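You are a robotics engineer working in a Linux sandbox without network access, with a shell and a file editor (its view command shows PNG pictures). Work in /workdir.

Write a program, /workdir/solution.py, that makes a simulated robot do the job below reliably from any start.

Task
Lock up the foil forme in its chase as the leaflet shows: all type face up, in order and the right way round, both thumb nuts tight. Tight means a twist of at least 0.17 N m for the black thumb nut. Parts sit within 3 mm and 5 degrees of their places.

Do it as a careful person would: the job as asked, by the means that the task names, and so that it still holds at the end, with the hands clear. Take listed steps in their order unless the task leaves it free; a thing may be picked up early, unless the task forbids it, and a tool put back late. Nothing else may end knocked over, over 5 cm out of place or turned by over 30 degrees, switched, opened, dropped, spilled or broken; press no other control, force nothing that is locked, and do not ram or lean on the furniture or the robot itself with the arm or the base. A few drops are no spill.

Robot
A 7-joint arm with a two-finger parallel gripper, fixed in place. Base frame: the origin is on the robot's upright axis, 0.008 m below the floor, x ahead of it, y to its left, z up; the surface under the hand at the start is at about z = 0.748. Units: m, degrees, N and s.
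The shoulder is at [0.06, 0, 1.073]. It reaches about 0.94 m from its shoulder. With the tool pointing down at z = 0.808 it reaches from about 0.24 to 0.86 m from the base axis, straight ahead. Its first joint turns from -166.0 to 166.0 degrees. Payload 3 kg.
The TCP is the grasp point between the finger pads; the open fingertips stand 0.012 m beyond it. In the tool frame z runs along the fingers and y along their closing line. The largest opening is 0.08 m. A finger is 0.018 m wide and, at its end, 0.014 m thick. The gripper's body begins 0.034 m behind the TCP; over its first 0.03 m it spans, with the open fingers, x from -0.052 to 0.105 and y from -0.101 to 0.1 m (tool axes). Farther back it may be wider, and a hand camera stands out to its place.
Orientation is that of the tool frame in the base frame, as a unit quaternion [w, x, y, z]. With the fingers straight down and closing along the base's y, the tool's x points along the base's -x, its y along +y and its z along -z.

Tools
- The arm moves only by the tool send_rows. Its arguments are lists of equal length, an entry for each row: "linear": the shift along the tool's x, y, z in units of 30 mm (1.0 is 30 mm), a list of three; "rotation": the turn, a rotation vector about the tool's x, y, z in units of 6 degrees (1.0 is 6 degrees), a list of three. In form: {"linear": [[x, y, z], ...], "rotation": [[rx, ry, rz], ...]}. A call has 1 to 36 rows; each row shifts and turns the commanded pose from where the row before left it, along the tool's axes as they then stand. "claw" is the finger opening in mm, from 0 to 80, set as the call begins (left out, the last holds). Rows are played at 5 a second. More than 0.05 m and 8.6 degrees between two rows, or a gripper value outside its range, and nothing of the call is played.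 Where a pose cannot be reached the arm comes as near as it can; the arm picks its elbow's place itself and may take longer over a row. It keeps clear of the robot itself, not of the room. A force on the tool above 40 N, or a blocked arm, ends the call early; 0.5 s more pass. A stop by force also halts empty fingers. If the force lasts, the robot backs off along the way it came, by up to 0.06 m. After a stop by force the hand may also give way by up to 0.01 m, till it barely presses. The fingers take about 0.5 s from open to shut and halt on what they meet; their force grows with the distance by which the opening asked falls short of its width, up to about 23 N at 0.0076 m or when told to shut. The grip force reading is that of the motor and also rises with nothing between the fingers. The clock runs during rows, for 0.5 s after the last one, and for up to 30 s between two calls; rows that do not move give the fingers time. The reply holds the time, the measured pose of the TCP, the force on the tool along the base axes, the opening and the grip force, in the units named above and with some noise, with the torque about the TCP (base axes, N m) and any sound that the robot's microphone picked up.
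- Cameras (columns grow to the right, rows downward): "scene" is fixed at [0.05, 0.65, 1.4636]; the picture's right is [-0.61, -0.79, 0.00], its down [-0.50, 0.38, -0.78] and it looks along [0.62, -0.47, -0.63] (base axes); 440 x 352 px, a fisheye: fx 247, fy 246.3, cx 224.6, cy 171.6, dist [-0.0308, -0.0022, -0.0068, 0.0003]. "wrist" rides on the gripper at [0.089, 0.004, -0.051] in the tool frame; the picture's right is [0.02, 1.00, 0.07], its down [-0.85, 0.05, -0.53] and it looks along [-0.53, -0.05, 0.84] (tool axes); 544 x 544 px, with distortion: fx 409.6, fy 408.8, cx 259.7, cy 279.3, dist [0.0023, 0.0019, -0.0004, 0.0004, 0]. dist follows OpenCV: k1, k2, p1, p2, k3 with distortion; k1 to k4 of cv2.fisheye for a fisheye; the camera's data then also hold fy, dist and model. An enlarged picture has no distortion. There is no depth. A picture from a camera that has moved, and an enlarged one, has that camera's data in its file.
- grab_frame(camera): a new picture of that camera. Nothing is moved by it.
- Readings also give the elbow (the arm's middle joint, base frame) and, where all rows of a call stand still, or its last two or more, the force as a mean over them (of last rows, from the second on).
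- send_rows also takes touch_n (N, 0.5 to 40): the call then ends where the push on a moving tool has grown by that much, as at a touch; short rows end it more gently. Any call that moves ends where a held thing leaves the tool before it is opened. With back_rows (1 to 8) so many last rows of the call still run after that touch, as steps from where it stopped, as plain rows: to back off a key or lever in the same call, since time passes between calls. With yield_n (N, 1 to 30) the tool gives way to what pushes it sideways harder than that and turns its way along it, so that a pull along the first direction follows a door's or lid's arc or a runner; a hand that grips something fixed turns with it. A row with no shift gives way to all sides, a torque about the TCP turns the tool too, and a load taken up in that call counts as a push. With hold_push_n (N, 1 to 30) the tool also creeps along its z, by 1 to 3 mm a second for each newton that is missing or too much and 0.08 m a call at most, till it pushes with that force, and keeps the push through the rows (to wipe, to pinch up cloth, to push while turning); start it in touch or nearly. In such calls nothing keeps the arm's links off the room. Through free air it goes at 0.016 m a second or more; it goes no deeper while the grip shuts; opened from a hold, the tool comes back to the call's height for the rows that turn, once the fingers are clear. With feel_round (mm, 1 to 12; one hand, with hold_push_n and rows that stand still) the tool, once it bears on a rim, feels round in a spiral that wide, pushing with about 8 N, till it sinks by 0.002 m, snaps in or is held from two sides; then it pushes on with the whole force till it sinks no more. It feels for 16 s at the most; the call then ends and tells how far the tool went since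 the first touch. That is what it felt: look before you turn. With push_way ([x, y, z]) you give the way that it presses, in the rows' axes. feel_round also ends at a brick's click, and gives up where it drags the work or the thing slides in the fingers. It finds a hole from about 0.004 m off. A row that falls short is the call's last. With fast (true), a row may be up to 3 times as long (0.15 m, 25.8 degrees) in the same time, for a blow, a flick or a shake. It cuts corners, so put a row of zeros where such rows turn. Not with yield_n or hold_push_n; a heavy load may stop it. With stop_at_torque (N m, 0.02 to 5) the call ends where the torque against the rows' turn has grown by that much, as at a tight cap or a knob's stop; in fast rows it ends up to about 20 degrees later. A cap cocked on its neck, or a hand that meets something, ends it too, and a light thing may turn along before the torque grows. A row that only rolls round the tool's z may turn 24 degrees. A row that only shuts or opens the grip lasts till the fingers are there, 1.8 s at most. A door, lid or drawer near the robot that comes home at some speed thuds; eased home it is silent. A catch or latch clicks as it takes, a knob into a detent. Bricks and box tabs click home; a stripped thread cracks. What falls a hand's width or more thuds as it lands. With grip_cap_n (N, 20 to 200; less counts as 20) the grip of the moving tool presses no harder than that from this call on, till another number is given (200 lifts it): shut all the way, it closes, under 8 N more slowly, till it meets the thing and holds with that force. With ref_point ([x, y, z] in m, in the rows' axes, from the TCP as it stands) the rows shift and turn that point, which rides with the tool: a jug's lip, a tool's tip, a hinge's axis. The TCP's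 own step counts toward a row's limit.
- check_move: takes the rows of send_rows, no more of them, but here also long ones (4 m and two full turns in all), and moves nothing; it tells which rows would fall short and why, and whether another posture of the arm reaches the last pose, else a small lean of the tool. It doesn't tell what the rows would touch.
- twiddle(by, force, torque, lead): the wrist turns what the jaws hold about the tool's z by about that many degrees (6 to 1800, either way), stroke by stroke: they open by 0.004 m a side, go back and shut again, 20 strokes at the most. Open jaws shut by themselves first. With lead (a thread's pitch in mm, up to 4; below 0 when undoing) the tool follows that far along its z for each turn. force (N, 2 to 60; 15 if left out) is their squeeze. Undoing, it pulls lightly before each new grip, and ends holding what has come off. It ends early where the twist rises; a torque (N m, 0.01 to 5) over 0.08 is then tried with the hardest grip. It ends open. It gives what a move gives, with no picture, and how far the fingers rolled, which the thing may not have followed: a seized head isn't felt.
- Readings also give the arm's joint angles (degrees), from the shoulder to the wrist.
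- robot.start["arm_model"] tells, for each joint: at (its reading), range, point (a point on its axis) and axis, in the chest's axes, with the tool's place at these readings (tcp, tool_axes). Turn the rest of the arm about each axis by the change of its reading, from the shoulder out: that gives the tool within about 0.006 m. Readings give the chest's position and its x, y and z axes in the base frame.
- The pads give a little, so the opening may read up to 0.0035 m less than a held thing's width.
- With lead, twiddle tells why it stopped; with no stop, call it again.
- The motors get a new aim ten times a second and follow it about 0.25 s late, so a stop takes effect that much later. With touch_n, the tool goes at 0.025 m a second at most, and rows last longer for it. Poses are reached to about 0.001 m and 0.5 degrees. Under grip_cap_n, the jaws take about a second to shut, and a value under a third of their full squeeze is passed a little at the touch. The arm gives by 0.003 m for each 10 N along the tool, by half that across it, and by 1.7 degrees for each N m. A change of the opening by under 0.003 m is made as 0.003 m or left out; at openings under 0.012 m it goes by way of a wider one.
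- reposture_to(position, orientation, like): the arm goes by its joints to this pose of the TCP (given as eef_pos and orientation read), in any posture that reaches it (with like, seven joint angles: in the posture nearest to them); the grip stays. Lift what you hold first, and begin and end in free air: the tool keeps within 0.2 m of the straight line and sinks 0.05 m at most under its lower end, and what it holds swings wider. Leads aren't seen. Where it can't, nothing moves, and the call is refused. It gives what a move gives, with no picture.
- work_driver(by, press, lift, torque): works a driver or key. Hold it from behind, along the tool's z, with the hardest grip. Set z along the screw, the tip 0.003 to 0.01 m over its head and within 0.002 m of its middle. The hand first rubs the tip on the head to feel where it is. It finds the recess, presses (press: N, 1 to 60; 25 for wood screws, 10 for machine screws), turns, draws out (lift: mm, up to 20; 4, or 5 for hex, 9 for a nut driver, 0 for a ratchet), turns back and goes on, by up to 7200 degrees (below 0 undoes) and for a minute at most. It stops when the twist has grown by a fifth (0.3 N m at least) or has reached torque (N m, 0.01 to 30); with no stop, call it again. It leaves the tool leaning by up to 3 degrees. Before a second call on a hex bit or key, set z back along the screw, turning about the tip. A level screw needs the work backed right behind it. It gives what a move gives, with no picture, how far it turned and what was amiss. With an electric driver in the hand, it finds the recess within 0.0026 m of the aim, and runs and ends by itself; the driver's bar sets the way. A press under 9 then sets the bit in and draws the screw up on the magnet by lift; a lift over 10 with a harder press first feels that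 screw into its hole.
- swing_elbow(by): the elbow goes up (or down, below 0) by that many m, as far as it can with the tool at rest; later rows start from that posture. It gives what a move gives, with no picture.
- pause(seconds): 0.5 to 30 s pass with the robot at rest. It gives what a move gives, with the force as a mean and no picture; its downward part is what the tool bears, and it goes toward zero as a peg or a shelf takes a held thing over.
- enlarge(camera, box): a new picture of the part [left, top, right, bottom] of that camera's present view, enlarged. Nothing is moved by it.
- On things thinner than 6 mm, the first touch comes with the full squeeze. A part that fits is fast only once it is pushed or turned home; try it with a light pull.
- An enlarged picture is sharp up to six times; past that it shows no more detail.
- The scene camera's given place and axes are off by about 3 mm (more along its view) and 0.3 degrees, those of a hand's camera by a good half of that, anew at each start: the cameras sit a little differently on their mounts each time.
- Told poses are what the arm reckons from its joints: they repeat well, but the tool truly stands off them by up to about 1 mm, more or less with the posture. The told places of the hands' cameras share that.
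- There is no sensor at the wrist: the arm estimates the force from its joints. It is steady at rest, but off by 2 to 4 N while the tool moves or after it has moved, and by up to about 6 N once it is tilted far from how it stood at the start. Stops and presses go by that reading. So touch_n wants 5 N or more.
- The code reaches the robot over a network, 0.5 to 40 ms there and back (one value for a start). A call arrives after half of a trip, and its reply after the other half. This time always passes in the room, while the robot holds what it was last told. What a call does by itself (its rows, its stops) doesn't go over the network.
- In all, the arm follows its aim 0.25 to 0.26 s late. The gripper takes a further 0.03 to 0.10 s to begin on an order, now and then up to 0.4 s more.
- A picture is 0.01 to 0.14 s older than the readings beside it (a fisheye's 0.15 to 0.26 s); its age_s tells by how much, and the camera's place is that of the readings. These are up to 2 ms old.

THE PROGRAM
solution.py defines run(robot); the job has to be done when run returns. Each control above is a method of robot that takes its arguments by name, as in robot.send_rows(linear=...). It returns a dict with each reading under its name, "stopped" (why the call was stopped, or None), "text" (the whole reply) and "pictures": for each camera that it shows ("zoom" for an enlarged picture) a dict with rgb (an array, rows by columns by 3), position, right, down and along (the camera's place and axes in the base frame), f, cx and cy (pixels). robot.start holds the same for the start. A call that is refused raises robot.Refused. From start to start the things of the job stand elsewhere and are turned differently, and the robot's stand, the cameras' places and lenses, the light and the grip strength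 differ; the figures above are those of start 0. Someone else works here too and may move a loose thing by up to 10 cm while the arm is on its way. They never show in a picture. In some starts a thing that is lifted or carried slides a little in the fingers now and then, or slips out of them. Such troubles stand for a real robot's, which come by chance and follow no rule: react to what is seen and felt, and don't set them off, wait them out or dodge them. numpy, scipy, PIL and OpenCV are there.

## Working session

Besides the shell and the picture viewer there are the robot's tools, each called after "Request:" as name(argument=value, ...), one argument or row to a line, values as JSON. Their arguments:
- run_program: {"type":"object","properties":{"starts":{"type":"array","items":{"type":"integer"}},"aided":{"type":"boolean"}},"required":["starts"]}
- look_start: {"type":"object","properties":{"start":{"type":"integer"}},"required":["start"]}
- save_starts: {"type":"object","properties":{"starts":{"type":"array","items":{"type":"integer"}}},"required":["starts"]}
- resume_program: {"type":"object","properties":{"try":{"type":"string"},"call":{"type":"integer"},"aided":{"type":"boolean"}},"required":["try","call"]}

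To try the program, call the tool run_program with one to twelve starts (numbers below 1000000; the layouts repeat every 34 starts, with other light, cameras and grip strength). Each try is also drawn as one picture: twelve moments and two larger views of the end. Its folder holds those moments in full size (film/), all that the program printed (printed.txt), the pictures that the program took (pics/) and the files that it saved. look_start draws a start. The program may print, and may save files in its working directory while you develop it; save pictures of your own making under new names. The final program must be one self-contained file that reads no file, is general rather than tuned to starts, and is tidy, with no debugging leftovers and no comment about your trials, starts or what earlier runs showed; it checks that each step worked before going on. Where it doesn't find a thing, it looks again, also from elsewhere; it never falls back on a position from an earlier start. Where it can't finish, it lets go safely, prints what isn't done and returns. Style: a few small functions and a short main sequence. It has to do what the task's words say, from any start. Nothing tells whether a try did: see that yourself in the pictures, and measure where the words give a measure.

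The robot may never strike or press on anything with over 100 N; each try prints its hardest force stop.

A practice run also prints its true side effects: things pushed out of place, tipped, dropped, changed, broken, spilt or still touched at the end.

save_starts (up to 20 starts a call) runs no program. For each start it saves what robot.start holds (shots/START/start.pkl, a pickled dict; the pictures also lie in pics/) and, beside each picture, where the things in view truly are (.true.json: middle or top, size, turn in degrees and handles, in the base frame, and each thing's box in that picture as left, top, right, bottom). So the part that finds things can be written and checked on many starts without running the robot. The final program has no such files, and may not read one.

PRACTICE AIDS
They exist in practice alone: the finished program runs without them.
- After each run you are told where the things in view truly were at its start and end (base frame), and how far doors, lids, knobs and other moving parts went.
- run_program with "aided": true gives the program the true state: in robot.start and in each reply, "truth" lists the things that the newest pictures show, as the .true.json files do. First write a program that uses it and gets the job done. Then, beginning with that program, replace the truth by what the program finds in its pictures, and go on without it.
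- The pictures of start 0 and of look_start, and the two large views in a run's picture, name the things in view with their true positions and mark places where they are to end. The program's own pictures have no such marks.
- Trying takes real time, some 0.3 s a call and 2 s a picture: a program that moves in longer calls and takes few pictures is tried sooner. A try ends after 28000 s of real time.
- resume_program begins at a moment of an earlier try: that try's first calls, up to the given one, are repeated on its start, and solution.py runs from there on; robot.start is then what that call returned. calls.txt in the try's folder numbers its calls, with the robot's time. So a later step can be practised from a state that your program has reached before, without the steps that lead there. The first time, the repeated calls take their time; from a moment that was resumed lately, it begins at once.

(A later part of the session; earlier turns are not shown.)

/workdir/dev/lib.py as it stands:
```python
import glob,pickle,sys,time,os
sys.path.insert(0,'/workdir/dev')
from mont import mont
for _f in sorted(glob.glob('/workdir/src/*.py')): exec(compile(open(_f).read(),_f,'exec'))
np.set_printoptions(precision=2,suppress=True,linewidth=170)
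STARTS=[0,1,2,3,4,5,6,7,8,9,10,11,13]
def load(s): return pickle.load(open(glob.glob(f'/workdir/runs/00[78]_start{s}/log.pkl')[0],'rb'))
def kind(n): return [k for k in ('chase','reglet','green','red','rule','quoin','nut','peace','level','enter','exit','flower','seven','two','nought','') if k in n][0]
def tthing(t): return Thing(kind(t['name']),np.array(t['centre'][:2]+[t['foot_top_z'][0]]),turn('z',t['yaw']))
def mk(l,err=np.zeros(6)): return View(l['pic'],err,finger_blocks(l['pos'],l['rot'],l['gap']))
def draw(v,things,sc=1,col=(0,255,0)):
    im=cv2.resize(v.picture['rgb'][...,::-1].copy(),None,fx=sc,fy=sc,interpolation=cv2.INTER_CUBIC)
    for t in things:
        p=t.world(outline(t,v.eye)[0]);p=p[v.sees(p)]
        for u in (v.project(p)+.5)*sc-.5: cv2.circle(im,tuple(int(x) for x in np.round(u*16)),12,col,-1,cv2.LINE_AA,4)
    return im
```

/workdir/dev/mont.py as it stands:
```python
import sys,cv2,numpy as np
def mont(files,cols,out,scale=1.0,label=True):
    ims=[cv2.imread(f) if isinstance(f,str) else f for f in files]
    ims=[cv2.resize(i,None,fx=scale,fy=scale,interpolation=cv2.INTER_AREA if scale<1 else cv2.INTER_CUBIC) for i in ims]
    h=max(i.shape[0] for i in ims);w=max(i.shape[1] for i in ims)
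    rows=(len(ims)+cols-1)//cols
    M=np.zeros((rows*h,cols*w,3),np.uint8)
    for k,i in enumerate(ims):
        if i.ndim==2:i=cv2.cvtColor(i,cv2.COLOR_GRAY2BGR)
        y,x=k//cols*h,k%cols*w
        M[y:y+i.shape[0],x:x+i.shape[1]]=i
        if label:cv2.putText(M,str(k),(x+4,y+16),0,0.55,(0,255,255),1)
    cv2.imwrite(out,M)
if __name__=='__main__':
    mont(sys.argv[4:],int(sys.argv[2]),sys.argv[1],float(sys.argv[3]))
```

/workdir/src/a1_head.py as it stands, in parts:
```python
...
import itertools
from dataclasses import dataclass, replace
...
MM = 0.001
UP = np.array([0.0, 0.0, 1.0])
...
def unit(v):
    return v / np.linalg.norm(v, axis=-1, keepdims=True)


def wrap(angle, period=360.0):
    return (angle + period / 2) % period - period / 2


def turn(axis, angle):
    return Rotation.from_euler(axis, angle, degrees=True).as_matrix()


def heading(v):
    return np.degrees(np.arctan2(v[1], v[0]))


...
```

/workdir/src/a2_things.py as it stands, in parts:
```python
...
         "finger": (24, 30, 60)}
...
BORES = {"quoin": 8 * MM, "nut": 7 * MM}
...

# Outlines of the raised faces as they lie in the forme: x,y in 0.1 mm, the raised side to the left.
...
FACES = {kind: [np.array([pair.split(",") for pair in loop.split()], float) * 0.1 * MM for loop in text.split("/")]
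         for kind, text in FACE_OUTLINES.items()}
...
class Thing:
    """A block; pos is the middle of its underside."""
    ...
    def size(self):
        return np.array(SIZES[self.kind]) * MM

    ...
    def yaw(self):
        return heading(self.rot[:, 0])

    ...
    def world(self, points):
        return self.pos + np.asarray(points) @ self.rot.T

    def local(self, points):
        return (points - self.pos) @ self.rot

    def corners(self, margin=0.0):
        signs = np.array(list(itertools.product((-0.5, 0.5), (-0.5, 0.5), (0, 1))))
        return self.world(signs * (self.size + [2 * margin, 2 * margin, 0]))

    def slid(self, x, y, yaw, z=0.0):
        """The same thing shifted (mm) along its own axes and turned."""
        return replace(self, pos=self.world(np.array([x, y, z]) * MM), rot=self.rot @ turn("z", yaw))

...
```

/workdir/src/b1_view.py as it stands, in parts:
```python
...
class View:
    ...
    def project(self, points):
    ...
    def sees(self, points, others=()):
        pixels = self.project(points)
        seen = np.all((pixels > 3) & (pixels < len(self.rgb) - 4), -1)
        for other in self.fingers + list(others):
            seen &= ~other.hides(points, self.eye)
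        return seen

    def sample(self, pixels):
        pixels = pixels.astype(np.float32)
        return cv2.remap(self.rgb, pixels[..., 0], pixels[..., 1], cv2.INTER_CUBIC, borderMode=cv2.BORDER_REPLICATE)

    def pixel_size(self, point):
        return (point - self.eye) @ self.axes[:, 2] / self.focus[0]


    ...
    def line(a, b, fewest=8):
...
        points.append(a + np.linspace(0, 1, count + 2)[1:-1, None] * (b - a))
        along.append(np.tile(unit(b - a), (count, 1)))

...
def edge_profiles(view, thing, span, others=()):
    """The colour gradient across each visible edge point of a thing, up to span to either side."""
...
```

```bash
cd /workdir
cat > src/b2_find.py <<'E'
# ---------------------------------------------------------------- finding things

def top_view(view, middle, half, grain):
    """Redraws a picture as seen from above at the height of middle: points, colours, and what was in sight."""
    steps = np.arange(-half, half, grain)
    grid = middle + np.stack(np.meshgrid(steps, steps, [0.0]), -1)[:, :, 0]
    pixels = view.project(grid).astype(np.float32)
    soft = cv2.GaussianBlur(view.rgb, (0, 0), min(0.35 * grain / abs(view.pixel_size(middle)), 8.0))
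    colours = cv2.remap(soft, pixels[..., 0], pixels[..., 1], cv2.INTER_LINEAR, borderMode=cv2.BORDER_REPLICATE)
    return grid, colours + 3.0, view.sees(grid)


def tint(colours):
    """Hue and saturation of white-balanced colours."""
    red, green, blue = np.moveaxis(colours, -1, 0)
    warm, yellow = red - (green + blue) / 2, 0.866 * (green - blue)
    return heading((warm, yellow)), np.hypot(warm, yellow) / colours.mean(-1)


def telltale(kind, colours):
    """The picture in which a kind stands out: its own colour for bars, else the lightness."""
    if kind not in HUES:
        return np.log(colours[..., :2].mean(-1) + 0.15)
    hue, saturation = tint(colours)
    own, slack, vivid = HUES[kind]
    return np.clip(2 - np.abs(wrap(hue - own)) / slack, 0, 1) * np.clip(2 * saturation / vivid - 1, 0, 1)


@functools.cache
def stamps(kind, grain):
    """The look of a kind from above at each turn: the turns, the looks, where they count, and their side."""
    half = np.array(SIZES[kind][:2]) / 2
    radius = {"quoin": 11, "nut": 19}.get(kind, np.hypot(*half) + (8 if half[0] > 50 else 0))
    side = 2 * int(radius * MM / grain) + 1
    fine = grain / MM / 3
    x, y = (np.indices((3 * side, 3 * side))[::-1] - 3 * side // 2) * fine
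    beyond = np.maximum(np.abs(x) - half[0], np.abs(y) - half[1])
    if kind == "quoin":
        look, mask = np.hypot(x, y) > 4, np.hypot(x, y) < radius
    elif kind == "nut":
        look, mask = np.hypot(x, y) > half[0] + 1, np.hypot(x, y) < radius
    elif kind == "chase":
        look, mask = beyond > 1, (beyond < 9) & (beyond > -10)
    elif kind in HUES:
        look, mask = beyond < 2, beyond < 9
    else:
        loops = [np.int32((loop / MM / fine + 3 * side // 2) * 16) for loop in FACES[kind]]
        look, mask = cv2.fillPoly(np.zeros(x.shape, np.uint8), loops, 1, shift=4), beyond < -1.8
    turns = np.arange(0.0, 1 if kind in BORES else SYMMETRY[kind], 3 if half[0] > 50 else 6)
    layers = cv2.GaussianBlur(np.float32(np.dstack([look, mask])), (0, 0), 2.0)
    turned = np.array([cv2.warpAffine(layers, cv2.getRotationMatrix2D((3 * side // 2,) * 2, -angle, 1), x.shape)
                       [1::3, 1::3].reshape(-1, 2) for angle in turns])
    looks, masks = turned[..., 0].T, np.float32(turned[..., 1].T > 0.5)
    looks = (looks - (looks * masks).sum(0) / masks.sum(0)) * masks
    return turns, looks / np.linalg.norm(looks, axis=0), masks, side


def matches(kind, grid, image, where, grain, least):
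    """The local best matches of a kind's look at the given spots, as (score, point, turn), best first."""
    turns, looks, masks, side = stamps(kind, grain)
    windows = np.lib.stride_tricks.sliding_window_view(np.pad(np.float32(image), side // 2, "edge"), (side, side))
    score, angle = np.zeros(image.shape), np.zeros(image.shape)
    for rows, columns in np.array_split(np.array(np.nonzero(where)), 1 + where.sum() // 2000, axis=1):
        patches = windows[rows, columns].reshape(len(rows), side * side)
        spread = patches ** 2 @ masks - (patches @ masks) ** 2 / masks.sum(0) + 0.05 ** 2 * masks.sum(0)
        alike = patches @ looks / np.sqrt(spread)
        score[rows, columns], angle[rows, columns] = alike.max(1), turns[alike.argmax(1)]
    peaks = (score > least) & (score == ndimage.maximum_filter(score, 13))
    return sorted(zip(score[peaks], grid[peaks], angle[peaks]), key=lambda match: -match[0])[:6]


def edge_strength(views, thing, span=1.0 * MM):
    """How clearly the plain edges of a thing show where it is thought to be."""
    merits = []
    for view in views:
        points, _, _, offsets, slope, light = edge_profiles(view, thing, span)
        nearness = np.exp(-(offsets * view.pixel_size(thing.pos) / span) ** 2)
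        merits.append(np.sqrt((slope / light * nearness).max(1))[points[:, 2] <= thing.size[2]])
    return np.concatenate(merits).mean()


def settle(views, guess, others=()):
    """Fits a rough find; flowers and quoins first get the turn that their outline shows."""
    if guess.kind == "quoin":
        guess = max((guess.slid(0, 0, angle) for angle in range(0, 180, 5)),
                    key=lambda thing: edge_strength(views, thing, 1.5 * MM))
    thing = fit(views, guess, (2, 1, 0.6) if guess.kind in TYPE else (4, 2.5, 1.2, 0.6), others)
    if thing.kind == "flower":
        thing = max((thing, thing.slid(0, 0, 90)), key=lambda thing: edge_strength(views, thing, 0.6 * MM))
        thing = fit(views, thing, (0.6,), others)
    return thing


def looks_right(view, thing, white):
    """Whether the top of a fitted thing has the colour of its kind."""
    x, y = np.meshgrid(np.linspace(-0.33, 0.33, 12), np.linspace(-0.33, 0.33, 12))
    top = view.sample(view.project(thing.world(np.dstack([x, y, np.ones_like(x)]) * thing.size))) + 3.0
    around = view.sample(view.project(thing.corners(0.012))[None]) + 3.0
    hue, saturation = tint(top.mean((0, 1)) / white)
    if thing.kind in BORES:
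        return saturation < 0.3 and (np.median(top) < 0.6 * np.median(around)) == (thing.kind == "nut")
    own, slack, _ = HUES.get(thing.kind, HUES["rule"])
    striped = top[..., 0].mean(1).std() > 0.085 * top[..., 0].mean()
    return abs(wrap(hue - own)) < 1.3 * slack and striped == {"rule": True, "reglet": False}.get(thing.kind, striped)


def same_spot(a, b):
    return any(np.all(np.abs(one.local(two.top)[:2]) < one.size[:2] / 2 + 4 * MM) for one, two in ((a, b), (b, a)))


def best_of(things):
    """Of things that claim one spot, keeps the best."""
    kept = []
    for thing in sorted(things, key=lambda thing: -thing.score):
        if not any(same_spot(thing, other) for other in kept):
            kept.append(thing)
    return kept


def detect(view, kinds, middle, half, white):
    """The things of these kinds that stand upright around middle, on a surface at its height."""
    layer = functools.cache(lambda z, grain: top_view(view, middle + z * UP, half, grain))
    rough = []
    for kind in kinds:
        height = SIZES[kind][2] * MM
        z, grain = ((height + RELIEF, 1.25 * MM) if kind in TYPE else (height, 1.25 * MM) if kind == "quoin" else
                    (height / 2, 4 * MM if kind == "chase" else 2.5 * MM))
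        grid, colours, seen = layer(z, grain)
        image = telltale(kind, colours / white)
        if kind in HUES:
            where = cv2.blur(image, (3, 3)) > 0.4
        elif kind in TYPE:
            busy = cv2.blur(np.abs(image - cv2.blur(image, (5, 5))), (11, 11)) > 0.045
            where = busy & (cv2.blur(telltale("rule", colours / white), (15, 15)) > 0.3)
        elif kind == "chase":
            where = seen
        else:
            where = cv2.blur(image, (3, 3)) < cv2.blur(image, (17, 17)) - 0.15
        for score, point, angle in matches(kind, grid, image, where & seen, grain, 0.55):
            rough.append(Thing(kind, point - z * UP, turn("z", angle), score))
    found = []
    for guess in best_of([t for t in rough if t.kind in TYPE]) + [t for t in rough if t.kind not in TYPE]:
        if view.sees(guess.corners()).mean() > 0.7:
            thing = settle([view], guess)
            if thing.score > 0.4 and (thing.kind == "chase" or looks_right(view, thing, white)):
                found.append(replace(thing, score=(thing.score + 2 * guess.score) / 3))
    return best_of(found)


E
python3 - <<'E'
s=open('src/a2_things.py').read()
s=s.replace('''"nut": 7 * MM}
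''','''"nut": 7 * MM}
TYPE = ("peace", "level", "enter", "exit", "flower", "seven", "two", "nought")
# The turn after which a thing looks the same again.
SYMMETRY = {kind: 360 if kind in TYPE and kind not in ("flower", "nought") else 180 for kind in SIZES}
# The bars' hue, how far it may be off, and their least saturation.
HUES = {"red": (-2, 14, 0.7), "green": (148, 25, 0.3), "reglet": (22, 18, 0.35), "rule": (42, 25, 0.3)}
''')
open('src/a2_things.py','w').write(s)
E
sed -i 's/^import itertools/import functools\nimport itertools/' src/a1_head.py
cat > dev/det.py <<'E'
import os;os.environ['OPENBLAS_NUM_THREADS']='1'
exec(open('/workdir/dev/lib.py').read())
cal=pickle.load(open('dev/cal.pkl','rb'))
def whiteof(L,ch,err):
    p=np.vstack([np.linspace(a,b,12) for a,b in zip(ch.corners(.02)[[0,2,6,4]],ch.corners(.02)[[2,6,4,0]])])
    return np.median(np.vstack([(v:=mk(l,err)).sample(v.project(p[v.sees(p,[ch])])[None])[0] for l in L if l['tag']=='calib']),0)
def one(s):
    T,L=load(s);err,cp,cr=cal[s];ch=Thing('chase',cp,cr);white=whiteof(L,ch,err);out=[];t0=time.time()
    for l in L:
        if l['tag']!='survey':continue
        v=mk(l,err);a=v.axes[:,2];mid=v.eye+a*(cp[2]-v.eye[2])/a[2]+.08*unit(a*[1,1,0])
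        out.append([(t.kind,t.pos,t.rot,t.score) for t in detect(v,[k for k in SIZES if k!='finger'],mid,.4,white)])
    print(s,time.time()-t0);return s,(white,out)
if __name__=='__main__':
    import multiprocessing as mp
    S=[int(a) for a in sys.argv[1:]] or STARTS
    with mp.Pool(2) as P: pickle.dump(dict(P.map(one,S,1)),open('dev/det.pkl','wb'))
E
cat > dev/det2.py <<'E'
exec(open('/workdir/dev/lib.py').read())
D=pickle.load(open('dev/det.pkl','rb'))
for s,(w,out) in D.items():
    T,L=load(s);TT=[tthing(t) for t in T];A=[Thing(*t) for o in out for t in o];line=[];fp=[]
    for b in best_of(A):
        same=[a for a in A if same_spot(a,b)];ok=[a for a in same if a.kind==b.kind and np.linalg.norm(a.pos-b.pos)<.004]
        t=[t for t in TT if same_spot(t,b)];d=f'{b.kind}:{b.score:.2f}:{len(ok)}/{len(same)}'
        if t:
            TT.remove(t[0]);e=np.linalg.norm(t[0].pos-b.pos)/MM;y=wrap(t[0].yaw-b.yaw,SYMMETRY[b.kind])
            if t[0].kind!=b.kind or e>2.5 or abs(y)>2.5 or len(ok)<2 or b.score<.8: line.append(d+f'({t[0].kind} {e:.1f} {y:.0f})')
        else: fp.append(d)
    print(s,'weak',line,'MISS',[t.kind for t in TT],'\n    other',' '.join(fp))
E
python3 dev/det.py 0 1 4 6 && python3 dev/det2.py
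```

```text
1 34.388068437576294
6 29.95954990386963
0 weak [] MISS [] 
    other flower:0.94:5/5 nut:0.94:4/4 nut:0.93:3/3 quoin:0.89:6/6 quoin:0.88:4/4 nut:0.72:1/1 nut:0.71:1/1 seven:0.69:1/1 quoin:0.68:1/1 nut:0.67:1/1 quoin:0.65:1/1 quoin:0.64:1/1 nut:0.64:1/1 quoin:0.63:1/1 quoin:0.63:1/1 seven:0.62:1/1 nut:0.62:1/1 nut:0.62:1/1 nut:0.61:1/1 seven:0.61:1/1 two:0.61:1/1 quoin:0.59:1/1 quoin:0.59:1/1 nut:0.59:1/1 flower:0.58:1/1 quoin:0.55:1/1 flower:0.54:1/1 nut:0.52:1/1
1 weak [] MISS [] 
    other nut:0.95:4/4 two:0.94:4/5 nut:0.93:5/5 quoin:0.90:4/4 quoin:0.87:6/6 nut:0.77:1/1 nut:0.73:1/1 quoin:0.73:1/2 rule:0.72:1/2 seven:0.72:1/2 reglet:0.71:1/1 reglet:0.71:1/1 seven:0.71:1/3 nut:0.71:1/1 seven:0.69:1/1 nut:0.69:1/2 quoin:0.68:1/1 seven:0.67:1/1 seven:0.67:1/1 quoin:0.67:1/1 green:0.67:1/1 nut:0.66:1/1 nut:0.65:1/1 quoin:0.65:1/1 quoin:0.65:1/1 flower:0.64:1/1 quoin:0.64:1/1 quoin:0.64:1/1 nut:0.63:1/1 nut:0.63:1/1 quoin:0.63:1/1 nut:0.63:1/2 flower:0.63:1/1 nut:0.62:1/1 two:0.62:1/3 seven:0.62:1/1 seven:0.62:1/1 quoin:0.61:1/1 quoin:0.61:1/1 quoin:0.60:1/1 seven:0.60:1/1 nut:0.60:1/1 quoin:0.60:1/1 nut:0.60:1/1 nut:0.60:1/1 quoin:0.60:1/1 quoin:0.59:1/1 nut:0.59:1/1 seven:0.58:1/1 nut:0.58:1/1 nut:0.58:1/1 quoin:0.58:1/1 seven:0.58:1/1 seven:0.57:1/1 seven:0.57:1/1 two:0.57:1/1 quoin:0.57:1/1 nut:0.56:1/2 seven:0.56:1/1 level:0.55:1/1 flower:0.54:1/1 red:0.53:1/1 rule:0.52:1/1 reglet:0.51:1/1
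4 weak ['enter:0.94:1/1(enter 1.4 -1)', 'reglet:0.88:1/1(reglet 1.2 0)', 'rule:0.79:2/3(rule 1.3 0)', 'rule:0.77:3/3(rule 1.0 0)'] MISS ['green'] 
    other flower:0.96:3/3 nut:0.95:3/3 nut:0.94:5/5 quoin:0.90:3/3 quoin:0.84:3/3 red:0.77:1/1 rule:0.73:1/1 seven:0.72:1/1 seven:0.71:1/1 seven:0.71:1/1 seven:0.70:1/1 quoin:0.66:1/1 seven:0.66:1/1 reglet:0.65:1/1 quoin:0.65:1/2 nut:0.64:1/1 rule:0.63:1/1 reglet:0.63:1/1 quoin:0.63:1/1 quoin:0.63:1/1 two:0.63:1/1 seven:0.62:1/1 nut:0.61:1/2 nut:0.61:1/1 nut:0.61:1/1 seven:0.61:1/1 nut:0.61:1/1 quoin:0.61:1/1 nut:0.60:1/1 quoin:0.60:1/1 green:0.60:1/1 nut:0.59:1/1 nut:0.59:1/1 nut:0.58:1/1 nut:0.58:1/1 nut:0.57:1/1 nut:0.57:1/1 nut:0.57:1/1 nut:0.57:1/1 nut:0.57:1/1 nut:0.57:1/1 nut:0.57:1/1 nut:0.56:1/1 two:0.56:1/1 nut:0.56:1/1 nut:0.56:1/2 nut:0.55:1/1 nut:0.53:1/1 nut:0.53:1/1 rule:0.53:1/1 nut:0.51:1/1
6 weak [] MISS [] 
    other nut:0.95:4/4 flower:0.95:3/3 quoin:0.93:4/4 nut:0.93:3/3 quoin:0.91:3/3 nut:0.76:1/1 quoin:0.71:1/1 seven:0.71:1/1 seven:0.71:1/2 nut:0.68:1/1 nut:0.65:1/1 nut:0.65:1/2 quoin:0.65:1/1 nut:0.64:1/2 quoin:0.64:1/1 quoin:0.64:1/1 quoin:0.64:1/1 quoin:0.64:1/1 seven:0.64:1/1 quoin:0.63:1/1 quoin:0.62:1/1 seven:0.62:1/1 quoin:0.62:1/1 quoin:0.62:1/1 quoin:0.61:1/1 green:0.61:1/1 flower:0.60:1/1 quoin:0.60:1/1 nut:0.60:1/1 nut:0.60:1/1 quoin:0.60:1/1 nut:0.59:1/1 nut:0.58:1/1 seven:0.58:1/1 quoin:0.57:1/1 seven:0.56:1/1 nut:0.56:1/1 reglet:0.56:1/1 green:0.56:1/2 seven:0.55:1/1 nut:0.55:1/1 nought:0.54:1/1 nut:0.54:1/1 flower:0.54:1/1 nut:0.52:1/1 quoin:0.51:1/1
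```

```bash
cd /workdir && ls -la . src dev runs && wc -l src/*.py
```

```text
.:
total 52
drwxr-xr-x  9 agent agent 4096 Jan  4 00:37 .
drwxr-xr-x 22 root  root  4096 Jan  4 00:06 ..
drwxr-xr-x  2 agent agent 4096 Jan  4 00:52 dev
drwxr-xr-x  2 agent agent 4096 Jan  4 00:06 pics
drwxr-xr-x 25 agent agent 4096 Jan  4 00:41 runs
drwxr-xr-x 22 agent agent 4096 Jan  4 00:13 shots
-rw-r--r--  1 agent agent 9313 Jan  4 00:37 solution.py
drwxr-xr-x  2 agent agent 4096 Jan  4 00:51 src
drwxr-xr-x  3 agent agent 4096 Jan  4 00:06 start0
drwxr-xr-x  2 agent agent 4096 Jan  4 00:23 v

dev:
total 156
drwxr-xr-x 2 agent agent  4096 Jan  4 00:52 .
drwxr-xr-x 9 agent agent  4096 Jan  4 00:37 ..
-rw-r--r-- 1 agent agent  2560 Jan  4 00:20 base.py
-rw-r--r-- 1 agent agent  3242 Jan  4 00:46 cal.pkl
-rw-r--r-- 1 agent agent  1415 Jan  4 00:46 cal.py
-rw-r--r-- 1 agent agent  1640 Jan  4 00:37 collect.py
-rw-r--r-- 1 agent agent 98251 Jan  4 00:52 det.pkl
-rw-r--r-- 1 agent agent  1008 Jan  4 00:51 det.py
-rw-r--r-- 1 agent agent   801 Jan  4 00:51 det2.py
-rw-r--r-- 1 agent agent  1139 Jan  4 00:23 geo.py
-rw-r--r-- 1 agent agent  3446 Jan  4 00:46 glyphs.pkl
-rw-r--r-- 1 agent agent  1095 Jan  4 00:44 lib.py
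-rw-r--r-- 1 agent agent  2848 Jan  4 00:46 meas.py
-rw-r--r-- 1 agent agent  1735 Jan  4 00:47 meas2.py
-rw-r--r-- 1 agent agent   757 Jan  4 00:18 mont.py
-rw-r--r-- 1 agent agent  1069 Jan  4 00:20 stats.py

runs:
total 100
drwxr-xr-x 25 agent agent 4096 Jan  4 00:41 .
drwxr-xr-x  9 agent agent 4096 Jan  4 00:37 ..
drwxr-xr-x  4 agent agent 4096 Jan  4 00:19 002_start0
drwxr-xr-x  4 agent agent 4096 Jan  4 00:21 003_start0
drwxr-xr-x  4 agent agent 4096 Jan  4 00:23 004_start0
drwxr-xr-x  4 agent agent 4096 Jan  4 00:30 005_start0
drwxr-xr-x  4 agent agent 4096 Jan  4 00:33 006_start0
drwxr-xr-x  4 agent agent 4096 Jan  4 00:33 006_start10
drwxr-xr-x  4 agent agent 4096 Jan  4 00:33 006_start13
drwxr-xr-x  4 agent agent 4096 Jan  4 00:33 006_start2
drwxr-xr-x  4 agent agent 4096 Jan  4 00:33 006_start4
drwxr-xr-x  4 agent agent 4096 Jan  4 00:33 006_start8
drwxr-xr-x  4 agent agent 4096 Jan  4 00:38 007_start0
drwxr-xr-x  4 agent agent 4096 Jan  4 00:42 008_start1
drwxr-xr-x  4 agent agent 4096 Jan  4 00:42 008_start10
drwxr-xr-x  4 agent agent 4096 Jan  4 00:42 008_start11
drwxr-xr-x  4 agent agent 4096 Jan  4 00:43 008_start13
drwxr-xr-x  4 agent agent 4096 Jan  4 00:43 008_start2
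drwxr-xr-x  4 agent agent 4096 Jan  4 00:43 008_start3
drwxr-xr-x  4 agent agent 4096 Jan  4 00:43 008_start4
drwxr-xr-x  4 agent agent 4096 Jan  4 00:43 008_start5
drwxr-xr-x  4 agent agent 4096 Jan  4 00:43 008_start6
drwxr-xr-x  4 agent agent 4096 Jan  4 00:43 008_start7
drwxr-xr-x  4 agent agent 4096 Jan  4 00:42 008_start8
drwxr-xr-x  4 agent agent 4096 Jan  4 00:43 008_start9

src:
total 44
drwxr-xr-x 2 agent agent 4096 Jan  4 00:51 .
drwxr-xr-x 9 agent agent 4096 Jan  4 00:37 ..
-rw-r--r-- 1 agent agent 1218 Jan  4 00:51 a1_head.py
-rw-r--r-- 1 agent agent 5922 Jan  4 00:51 a2_things.py
-rw-r--r-- 1 agent agent 7263 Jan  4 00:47 b1_view.py
-rw-r--r-- 1 agent agent 7831 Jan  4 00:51 b2_find.py
-rw-r--r-- 1 agent agent 5100 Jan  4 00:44 c_arm.py
   50 src/a1_head.py
   99 src/a2_things.py
  142 src/b1_view.py
  149 src/b2_find.py
  104 src/c_arm.py
  544 total
```

```bash
cd /workdir && cat src/a1_head.py && cut -c1-220 src/a2_things.py && cat src/b1_view.py
```

```text
"""Sets the foil forme in its chase, step by step as on the leaflet, and locks it up.

Lengths are in m and angles in degrees, unless a name or comment says otherwise.
"""
import functools
import itertools
from dataclasses import dataclass, replace

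import cv2
import numpy as np
from scipy import ndimage
from scipy.optimize import least_squares
from scipy.spatial.transform import Rotation

MM = 0.001
UP = np.array([0.0, 0.0, 1.0])


class Trouble(Exception):
    """A step did not work."""


# ---------------------------------------------------------------- geometry

def unit(v):
    return v / np.linalg.norm(v, axis=-1, keepdims=True)


def wrap(angle, period=360.0):
    return (angle + period / 2) % period - period / 2


def turn(axis, angle):
    return Rotation.from_euler(axis, angle, degrees=True).as_matrix()


def heading(v):
    return np.degrees(np.arctan2(v[1], v[0]))


def level(angle):
    """The level unit vector with this heading."""
    return np.array([np.cos(np.radians(angle)), np.sin(np.radians(angle)), 0.0])


def tool_down(yaw, tilt=0.0):
    """Fingers down and camera looking toward yaw; tilt swings the fingertips that way."""
    return turn("z", yaw) @ turn("y", 180.0 - tilt)


# ---------------------------------------------------------------- the things

# Length, width and height in mm. Faces of type and rules stand RELIEF above that.
SIZES = {"chase": (228, 204, 17), "red": (144, 18, 12), "green": (144, 24, 12), "reglet": (144, 12, 12),
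         "rule": (144, 12, 21.3), "quoin": (60, 30, 12), "nut": (26, 26, 10),
         "peace": (36, 36, 21.3), "level": (36, 36, 21.3), "enter": (36, 36, 21.3), "exit": (36, 36, 21.3),
         "flower": (28, 30, 21.3), "seven": (22, 30, 21.3), "two": (22, 30, 21.3), "nought": (22, 30, 21.3),
         "finger": (24, 30, 60)}
RELIEF = 2 * MM
INSIDE = np.array([200.0, 176.0]) * MM
FLOOR = 8 * MM
STUDS = np.array([[-27.2, -72.6, 26.0], [84.6, 15.7, 26.0]]) * MM
BORES = {"quoin": 8 * MM, "nut": 7 * MM}
TYPE = ("peace", "level", "enter", "exit", "flower", "seven", "two", "nought")
# The turn after which a thing looks the same again.
SYMMETRY = {kind: 360 if kind in TYPE and kind not in ("flower", "nought") else 180 for kind in SIZES}
# The bars' hue, how far it may be off, and their least saturation.
HUES = {"red": (-2, 14, 0.7), "green": (148, 25, 0.3), "reglet": (22, 18, 0.35), "rule": (42, 25, 0.3)}

# Outlines of the raised faces as they lie in the forme: x,y in 0.1 mm, the raised side to the left.
FACE_OUTLINES = {
    "peace": "-36,-9 29,-8 46,-28 46,-33 40,-38 -8,-52 -31,-26 / -140,113 -140,40 -105,39 -101,44 -97,79 -6,79 -4,77 "
             "-8,72 -8,63 7,34 3,28 -149,26 -150,-4 -147,-7 -86,-9 -71,-38 -49,-66 -54,-72 -142,-113 -143,-123 "
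             "-140,-129 -122,-146 -112,-147 -83,-129 -16,-99 50,-131 114,-149 124,-149 144,-123 143,-116 62,-95 "
             "41,-86 37,-79 103,-55 107,-51 107,-43 88,-21 84,-10 144,-6 148,1 148,26 57,29 35,69 34,77 97,79 100,76 "
             "103,40 110,37 134,37 141,44 141,108 137,114 30,115 27,122 35,135 34,142 16,149 -2,151 -26,115",
    "level": "69,110 75,104 55,62 45,32 45,20 62,10 22,8 20,105 24,109 / -24,110 -19,105 -19,10 -53,8 -51,12 -41,16 "
             "-40,25 -63,72 -74,105 -70,109 / -124,150 -132,144 -132,112 -113,109 -104,104 -112,99 -113,88 -75,9 "
             "-143,8 -150,2 -150,-30 -26,-32 -21,-35 -17,-148 15,-149 19,-146 20,-37 23,-33 146,-32 149,-29 149,1 "
             "143,8 79,9 91,48 110,90 108,98 97,105 131,111 132,144 125,150",
    "enter": "55,149 47,149 33,138 -2,101 -27,63 -68,-21 -89,-55 -120,-90 -150,-112 -133,-148 -121,-146 -99,-130 "
             "-67,-97 -40,-54 -6,12 28,-59 51,-91 80,-121 120,-149 130,-147 149,-129 149,-117 103,-85 71,-49 57,-27 "
             "34,24 23,66 42,91 70,116 68,132",
    "exit": "131,119 94,121 88,115 86,38 26,38 23,43 22,146 15,150 -15,150 -24,141 -24,40 -87,38 -90,43 -91,118 "
            "-102,122 -132,121 -137,114 -135,4 -128,0 -25,-1 -23,-86 -25,-95 -101,-94 -105,-89 -106,-7 -144,-5 "
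            "-150,-11 -149,-146 -146,-149 -106,-149 -105,-137 -101,-132 147,-131 150,-122 150,-15 146,-6 112,-5 "
            "103,-11 101,-95 27,-95 23,-89 23,-5 27,0 129,0 133,4",
    "flower": "14,-26 1,-29 -20,-26 -34,-36 -41,-49 -40,-82 -35,-91 -19,-103 -4,-106 13,-103 34,-86 40,-74 41,-60 "
              "34,-43 / -8,15 -15,8 -15,-7 -9,-13 1,-14 12,-5 14,3 3,15 / -80,41 -91,36 -106,16 -106,-14 -100,-26 "
              "-84,-38 -57,-40 -44,-34 -29,-17 -28,17 -41,33 -55,41 / 61,43 39,36 26,20 29,4 26,-19 42,-36 68,-41 "
              "84,-35 99,-21 105,-9 106,4 99,22 89,33 76,41 / -18,105 -27,100 -40,83 -41,51 -35,39 -19,27 -10,30 "
              "13,27 21,31 35,46 41,63 39,78 34,88 13,105 -3,108",
    "seven": "-79,120 -82,116 -82,92 -53,52 -29,-1 -18,-53 -14,-116 -11,-119 27,-118 30,-90 26,-52 16,-8 -3,41 "
             "-26,80 73,82 77,85 77,118 66,121",
    "two": "-25,115 -41,106 -62,81 -68,63 -68,35 -64,18 -38,-29 4,-76 2,-81 -7,-82 -73,-81 -80,-90 -80,-111 "
           "-72,-120 77,-119 79,-90 30,-46 -2,-9 -22,26 -26,52 -20,68 -10,78 4,84 28,80 54,59 61,59 79,74 80,86 "
           "61,104 39,115 20,120 -7,120",
    "nought": "-10,84 5,84 18,75 32,49 36,28 36,-27 33,-43 18,-74 5,-83 -13,-81 -23,-73 -35,-42 -38,-17 -38,15 -33,52 "
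              "-25,72 / -16,119 -34,114 -50,104 -68,77 -79,34 -81,-16 -71,-69 -56,-96 -43,-108 -25,-116 11,-119 "
              "31,-113 50,-98 68,-70 79,-25 79,29 67,74 48,101 32,114 12,120",
    "rule": "698,15 698,35 -698,35 -698,15 / 698,-35 698,-15 -698,-15 -698,-35",
}
FACES = {kind: [np.array([pair.split(",") for pair in loop.split()], float) * 0.1 * MM for loop in text.split("/")]
         for kind, text in FACE_OUTLINES.items()}


@dataclass(eq=False)
class Thing:
    """A block; pos is the middle of its underside."""
    kind: str
    pos: np.ndarray
    rot: np.ndarray
    score: float = 0.0

    @property
    def size(self):
        return np.array(SIZES[self.kind]) * MM

    @property
    def yaw(self):
        return heading(self.rot[:, 0])

    @property
    def top(self):
        return self.world(self.size * UP)

    def world(self, points):
        return self.pos + np.asarray(points) @ self.rot.T

    def local(self, points):
        return (points - self.pos) @ self.rot

    def corners(self, margin=0.0):
        signs = np.array(list(itertools.product((-0.5, 0.5), (-0.5, 0.5), (0, 1))))
        return self.world(signs * (self.size + [2 * margin, 2 * margin, 0]))

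    def slid(self, x, y, yaw, z=0.0):
        """The same thing shifted (mm) along its own axes and turned."""
        return replace(self, pos=self.world(np.array([x, y, z]) * MM), rot=self.rot @ turn("z", yaw))

    def hides(self, points, eye):
        """Which points lie behind this block, seen from eye."""
        start = self.local(eye)
        way = self.local(points) - start + 1e-12
        near, far = (self.size * [-0.5, -0.5, 0] - start) / way, (self.size * [0.5, 0.5, 1] - start) / way
        enter, leave = np.minimum(near, far).max(-1), np.maximum(near, far).min(-1)
        return (enter < leave) & (enter < 1.003) & (leave > 0)


# ---------------------------------------------------------------- pictures

class View:
    """A picture with its camera; error is the mount's turn (rad) and shift in the camera's axes."""

    def __init__(self, picture, error, fingers=()):
        self.picture, self.fingers = picture, list(fingers)
        self.rgb = picture["rgb"].astype(np.float32)
        self.focus = np.array([picture["f"], picture.get("fy", picture["f"])])
        self.centre = np.array([picture["cx"], picture["cy"]])
        self.dist = np.array(picture.get("dist", np.zeros(5)), float)
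        self.told = Rotation.from_matrix(np.c_[picture["right"], picture["down"], picture["along"]])
        self.correct(error)

    def correct(self, error):
        self.eye = np.array(self.picture["position"]) + self.told.apply(error[3:])
        self.axes = (self.told * Rotation.from_rotvec(error[:3])).as_matrix()

    def project(self, points):
        local = (points - self.eye) @ self.axes
        depth = np.maximum(local[..., 2], 0.01)
        x, y = np.clip(local[..., 0] / depth, -1.2, 1.2), np.clip(local[..., 1] / depth, -1.2, 1.2)
        k1, k2, p1, p2, k3 = self.dist
        r = x * x + y * y
        gain = 1 + r * (k1 + r * (k2 + r * k3))
        bent = (x * gain + 2 * p1 * x * y + p2 * (r + 2 * x * x), y * gain + 2 * p2 * x * y + p1 * (r + 2 * y * y))
        return np.stack(bent, -1) * self.focus + self.centre

    def rays(self, pixels):
        flat = cv2.undistortPoints(((pixels - self.centre) / self.focus)[None], np.eye(3), self.dist).reshape(-1, 2)
        return unit(np.c_[flat, np.ones(len(flat))] @ self.axes.T)

    def sees(self, points, others=()):
        pixels = self.project(points)
        seen = np.all((pixels > 3) & (pixels < len(self.rgb) - 4), -1)
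        for other in self.fingers + list(others):
            seen &= ~other.hides(points, self.eye)
        return seen

    def sample(self, pixels):
        pixels = pixels.astype(np.float32)
        return cv2.remap(self.rgb, pixels[..., 0], pixels[..., 1], cv2.INTER_CUBIC, borderMode=cv2.BORDER_REPLICATE)

    def pixel_size(self, point):
        return (point - self.eye) @ self.axes[:, 2] / self.focus[0]


def outline(thing, eye):
    """Points on the edges of a thing that show from eye, the edges' directions, and which are of its face."""
    half, height, eye = thing.size[:2] / 2, thing.size[2], thing.local(eye)
    foot = 0.6 * MM
    points, along = [], []

    def line(a, b, fewest=8):
        count = int(np.clip(np.linalg.norm(b - a) / (3 * MM), fewest, 40))
        points.append(a + np.linspace(0, 1, count + 2)[1:-1, None] * (b - a))
        along.append(np.tile(unit(b - a), (count, 1)))

    def arc(radius, z, angles):
        points.append([radius * level(angle) + z * UP for angle in angles])
        along.append([level(angle + 90) for angle in angles])

    if thing.kind in BORES:
        arc(BORES[thing.kind] / 2, height, np.arange(0, 360, 12))
    if thing.kind == "nut":
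        angles = np.arange(0, 360, 3.7)
        facing = np.array([level(angle) @ eye > half[0] for angle in angles])
        arc(half[0], height, angles[~facing])
        if facing.any():
            arc(half[0], foot, angles[facing])
    else:
        for axis, sign in itertools.product((0, 1), (-1, 1)):
            out, side = sign * np.eye(3)[axis], np.eye(3)[1 - axis]
            facing = eye @ out > half[axis]
            rims = [(half, foot if facing else height)]
            if thing.kind == "chase":
                rims.append((INSIDE / 2, height if eye @ out > INSIDE[axis] / 2 else FLOOR))
            elif facing:
                rims.append((half, height))
                for end in (-side, side):
                    if eye @ end < half[1 - axis]:
                        corner = out * half[axis] + end * half[1 - axis]
                        line(corner, corner + height * UP)
            for reach, z in rims:
                middle = out * reach[axis] + z * UP
                line(middle - side * reach[1 - axis], middle + side * reach[1 - axis])
    plain = sum(map(len, points))
    for loop in FACES.get(thing.kind, []) if eye[2] > height else []:
        loop = np.c_[loop, np.full(len(loop), height + RELIEF)]
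        for a, b in zip(loop, np.roll(loop, -1, 0)):
            line(a, b, 3 if thing.kind == "rule" else 1)
    points = np.vstack(points)
    return points, np.vstack(along), np.arange(len(points)) >= plain


def edge_profiles(view, thing, span, others=()):
    """The colour gradient across each visible edge point of a thing, up to span to either side."""
    points, along, raised = outline(thing, view.eye)
    seen = view.sees(thing.world(points), others)
    if seen.sum() < 12:
        raise Trouble(f"the {thing.kind} is out of sight")
    points, along, raised = points[seen], along[seen], raised[seen]
    pixels = view.project(thing.world(points))
    tangents = unit(view.project(thing.world(points + along * 0.1 * MM)) - pixels)
    normals = tangents[:, ::-1] * [-1, 1]
    offsets = np.arange(-(reach := int(max(span / view.pixel_size(thing.pos), 2)) + 2), reach + 0.1, 0.5)
    across = pixels[:, None] + offsets[:, None] * normals[:, None]
    colours = np.mean([view.sample(across + shift * tangents[:, None]) for shift in (-3, -1.5, 0, 1.5, 3)], 0)
    slope = 2 * ndimage.gaussian_filter1d(colours, 1.6, axis=1, order=1, mode="nearest")
    slope[raised] = np.minimum(slope[raised], 0.0)
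    slope += slope - slope.mean(-1, keepdims=True)
    light = ndimage.gaussian_filter1d(colours.mean(-1), 8, axis=1, mode="nearest")
    return points, pixels, normals, offsets, np.linalg.norm(slope, axis=-1), np.maximum(light, 0) + 20


def edge_marks(view, thing, span, others=()):
    """Pairs model points with the nearest strong edges; gives a function for their weighted misses."""
    points, pixels, normals, offsets, slope, light = edge_profiles(view, thing, span, others)
    peaks = (slope[:, 1:-1] >= slope[:, :-2]) & (slope[:, 1:-1] > slope[:, 2:])
    merit = (slope / light * np.exp(-(offsets / offsets[-1]) ** 2))[:, 1:-1] * peaks
    rows, best = np.arange(len(points)), merit.argmax(1) + 1
    before, at, after = (slope[rows, best + k] for k in (-1, 0, 1))
    shift = offsets[best] + np.clip(0.25 * (after - before) / (2 * at - before - after + 1e-6), -0.5, 0.5)
    found = pixels + shift[:, None] * normals
    weight = np.clip(merit.max(1) / 0.08, 0, 1)
    return lambda moved: ((view.project(moved.world(points)) - found) * normals).sum(1), weight


def fit(views, thing, spans=(2.5, 1.2, 0.6), others=(), moved=Thing.slid, unknowns=3):
    """Moves a thing onto the edges in the pictures; its score is the share of its edges that were met."""
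    for span in spans:
        marks = [edge_marks(view, thing, span * MM, others) for view in views]
        grain = max(0.2 * span * MM / views[0].pixel_size(thing.pos), 0.4)

        def misses(change):
            return np.concatenate([miss(moved(thing, *change)) * weight for miss, weight in marks] + [0.05 * change])

        thing = moved(thing, *least_squares(misses, np.zeros(unknowns), loss="cauchy", f_scale=grain).x)
    thing.score = np.mean(np.concatenate([(np.abs(miss(thing)) < 3 * grain) * weight for miss, weight in marks]))
    return thing
```

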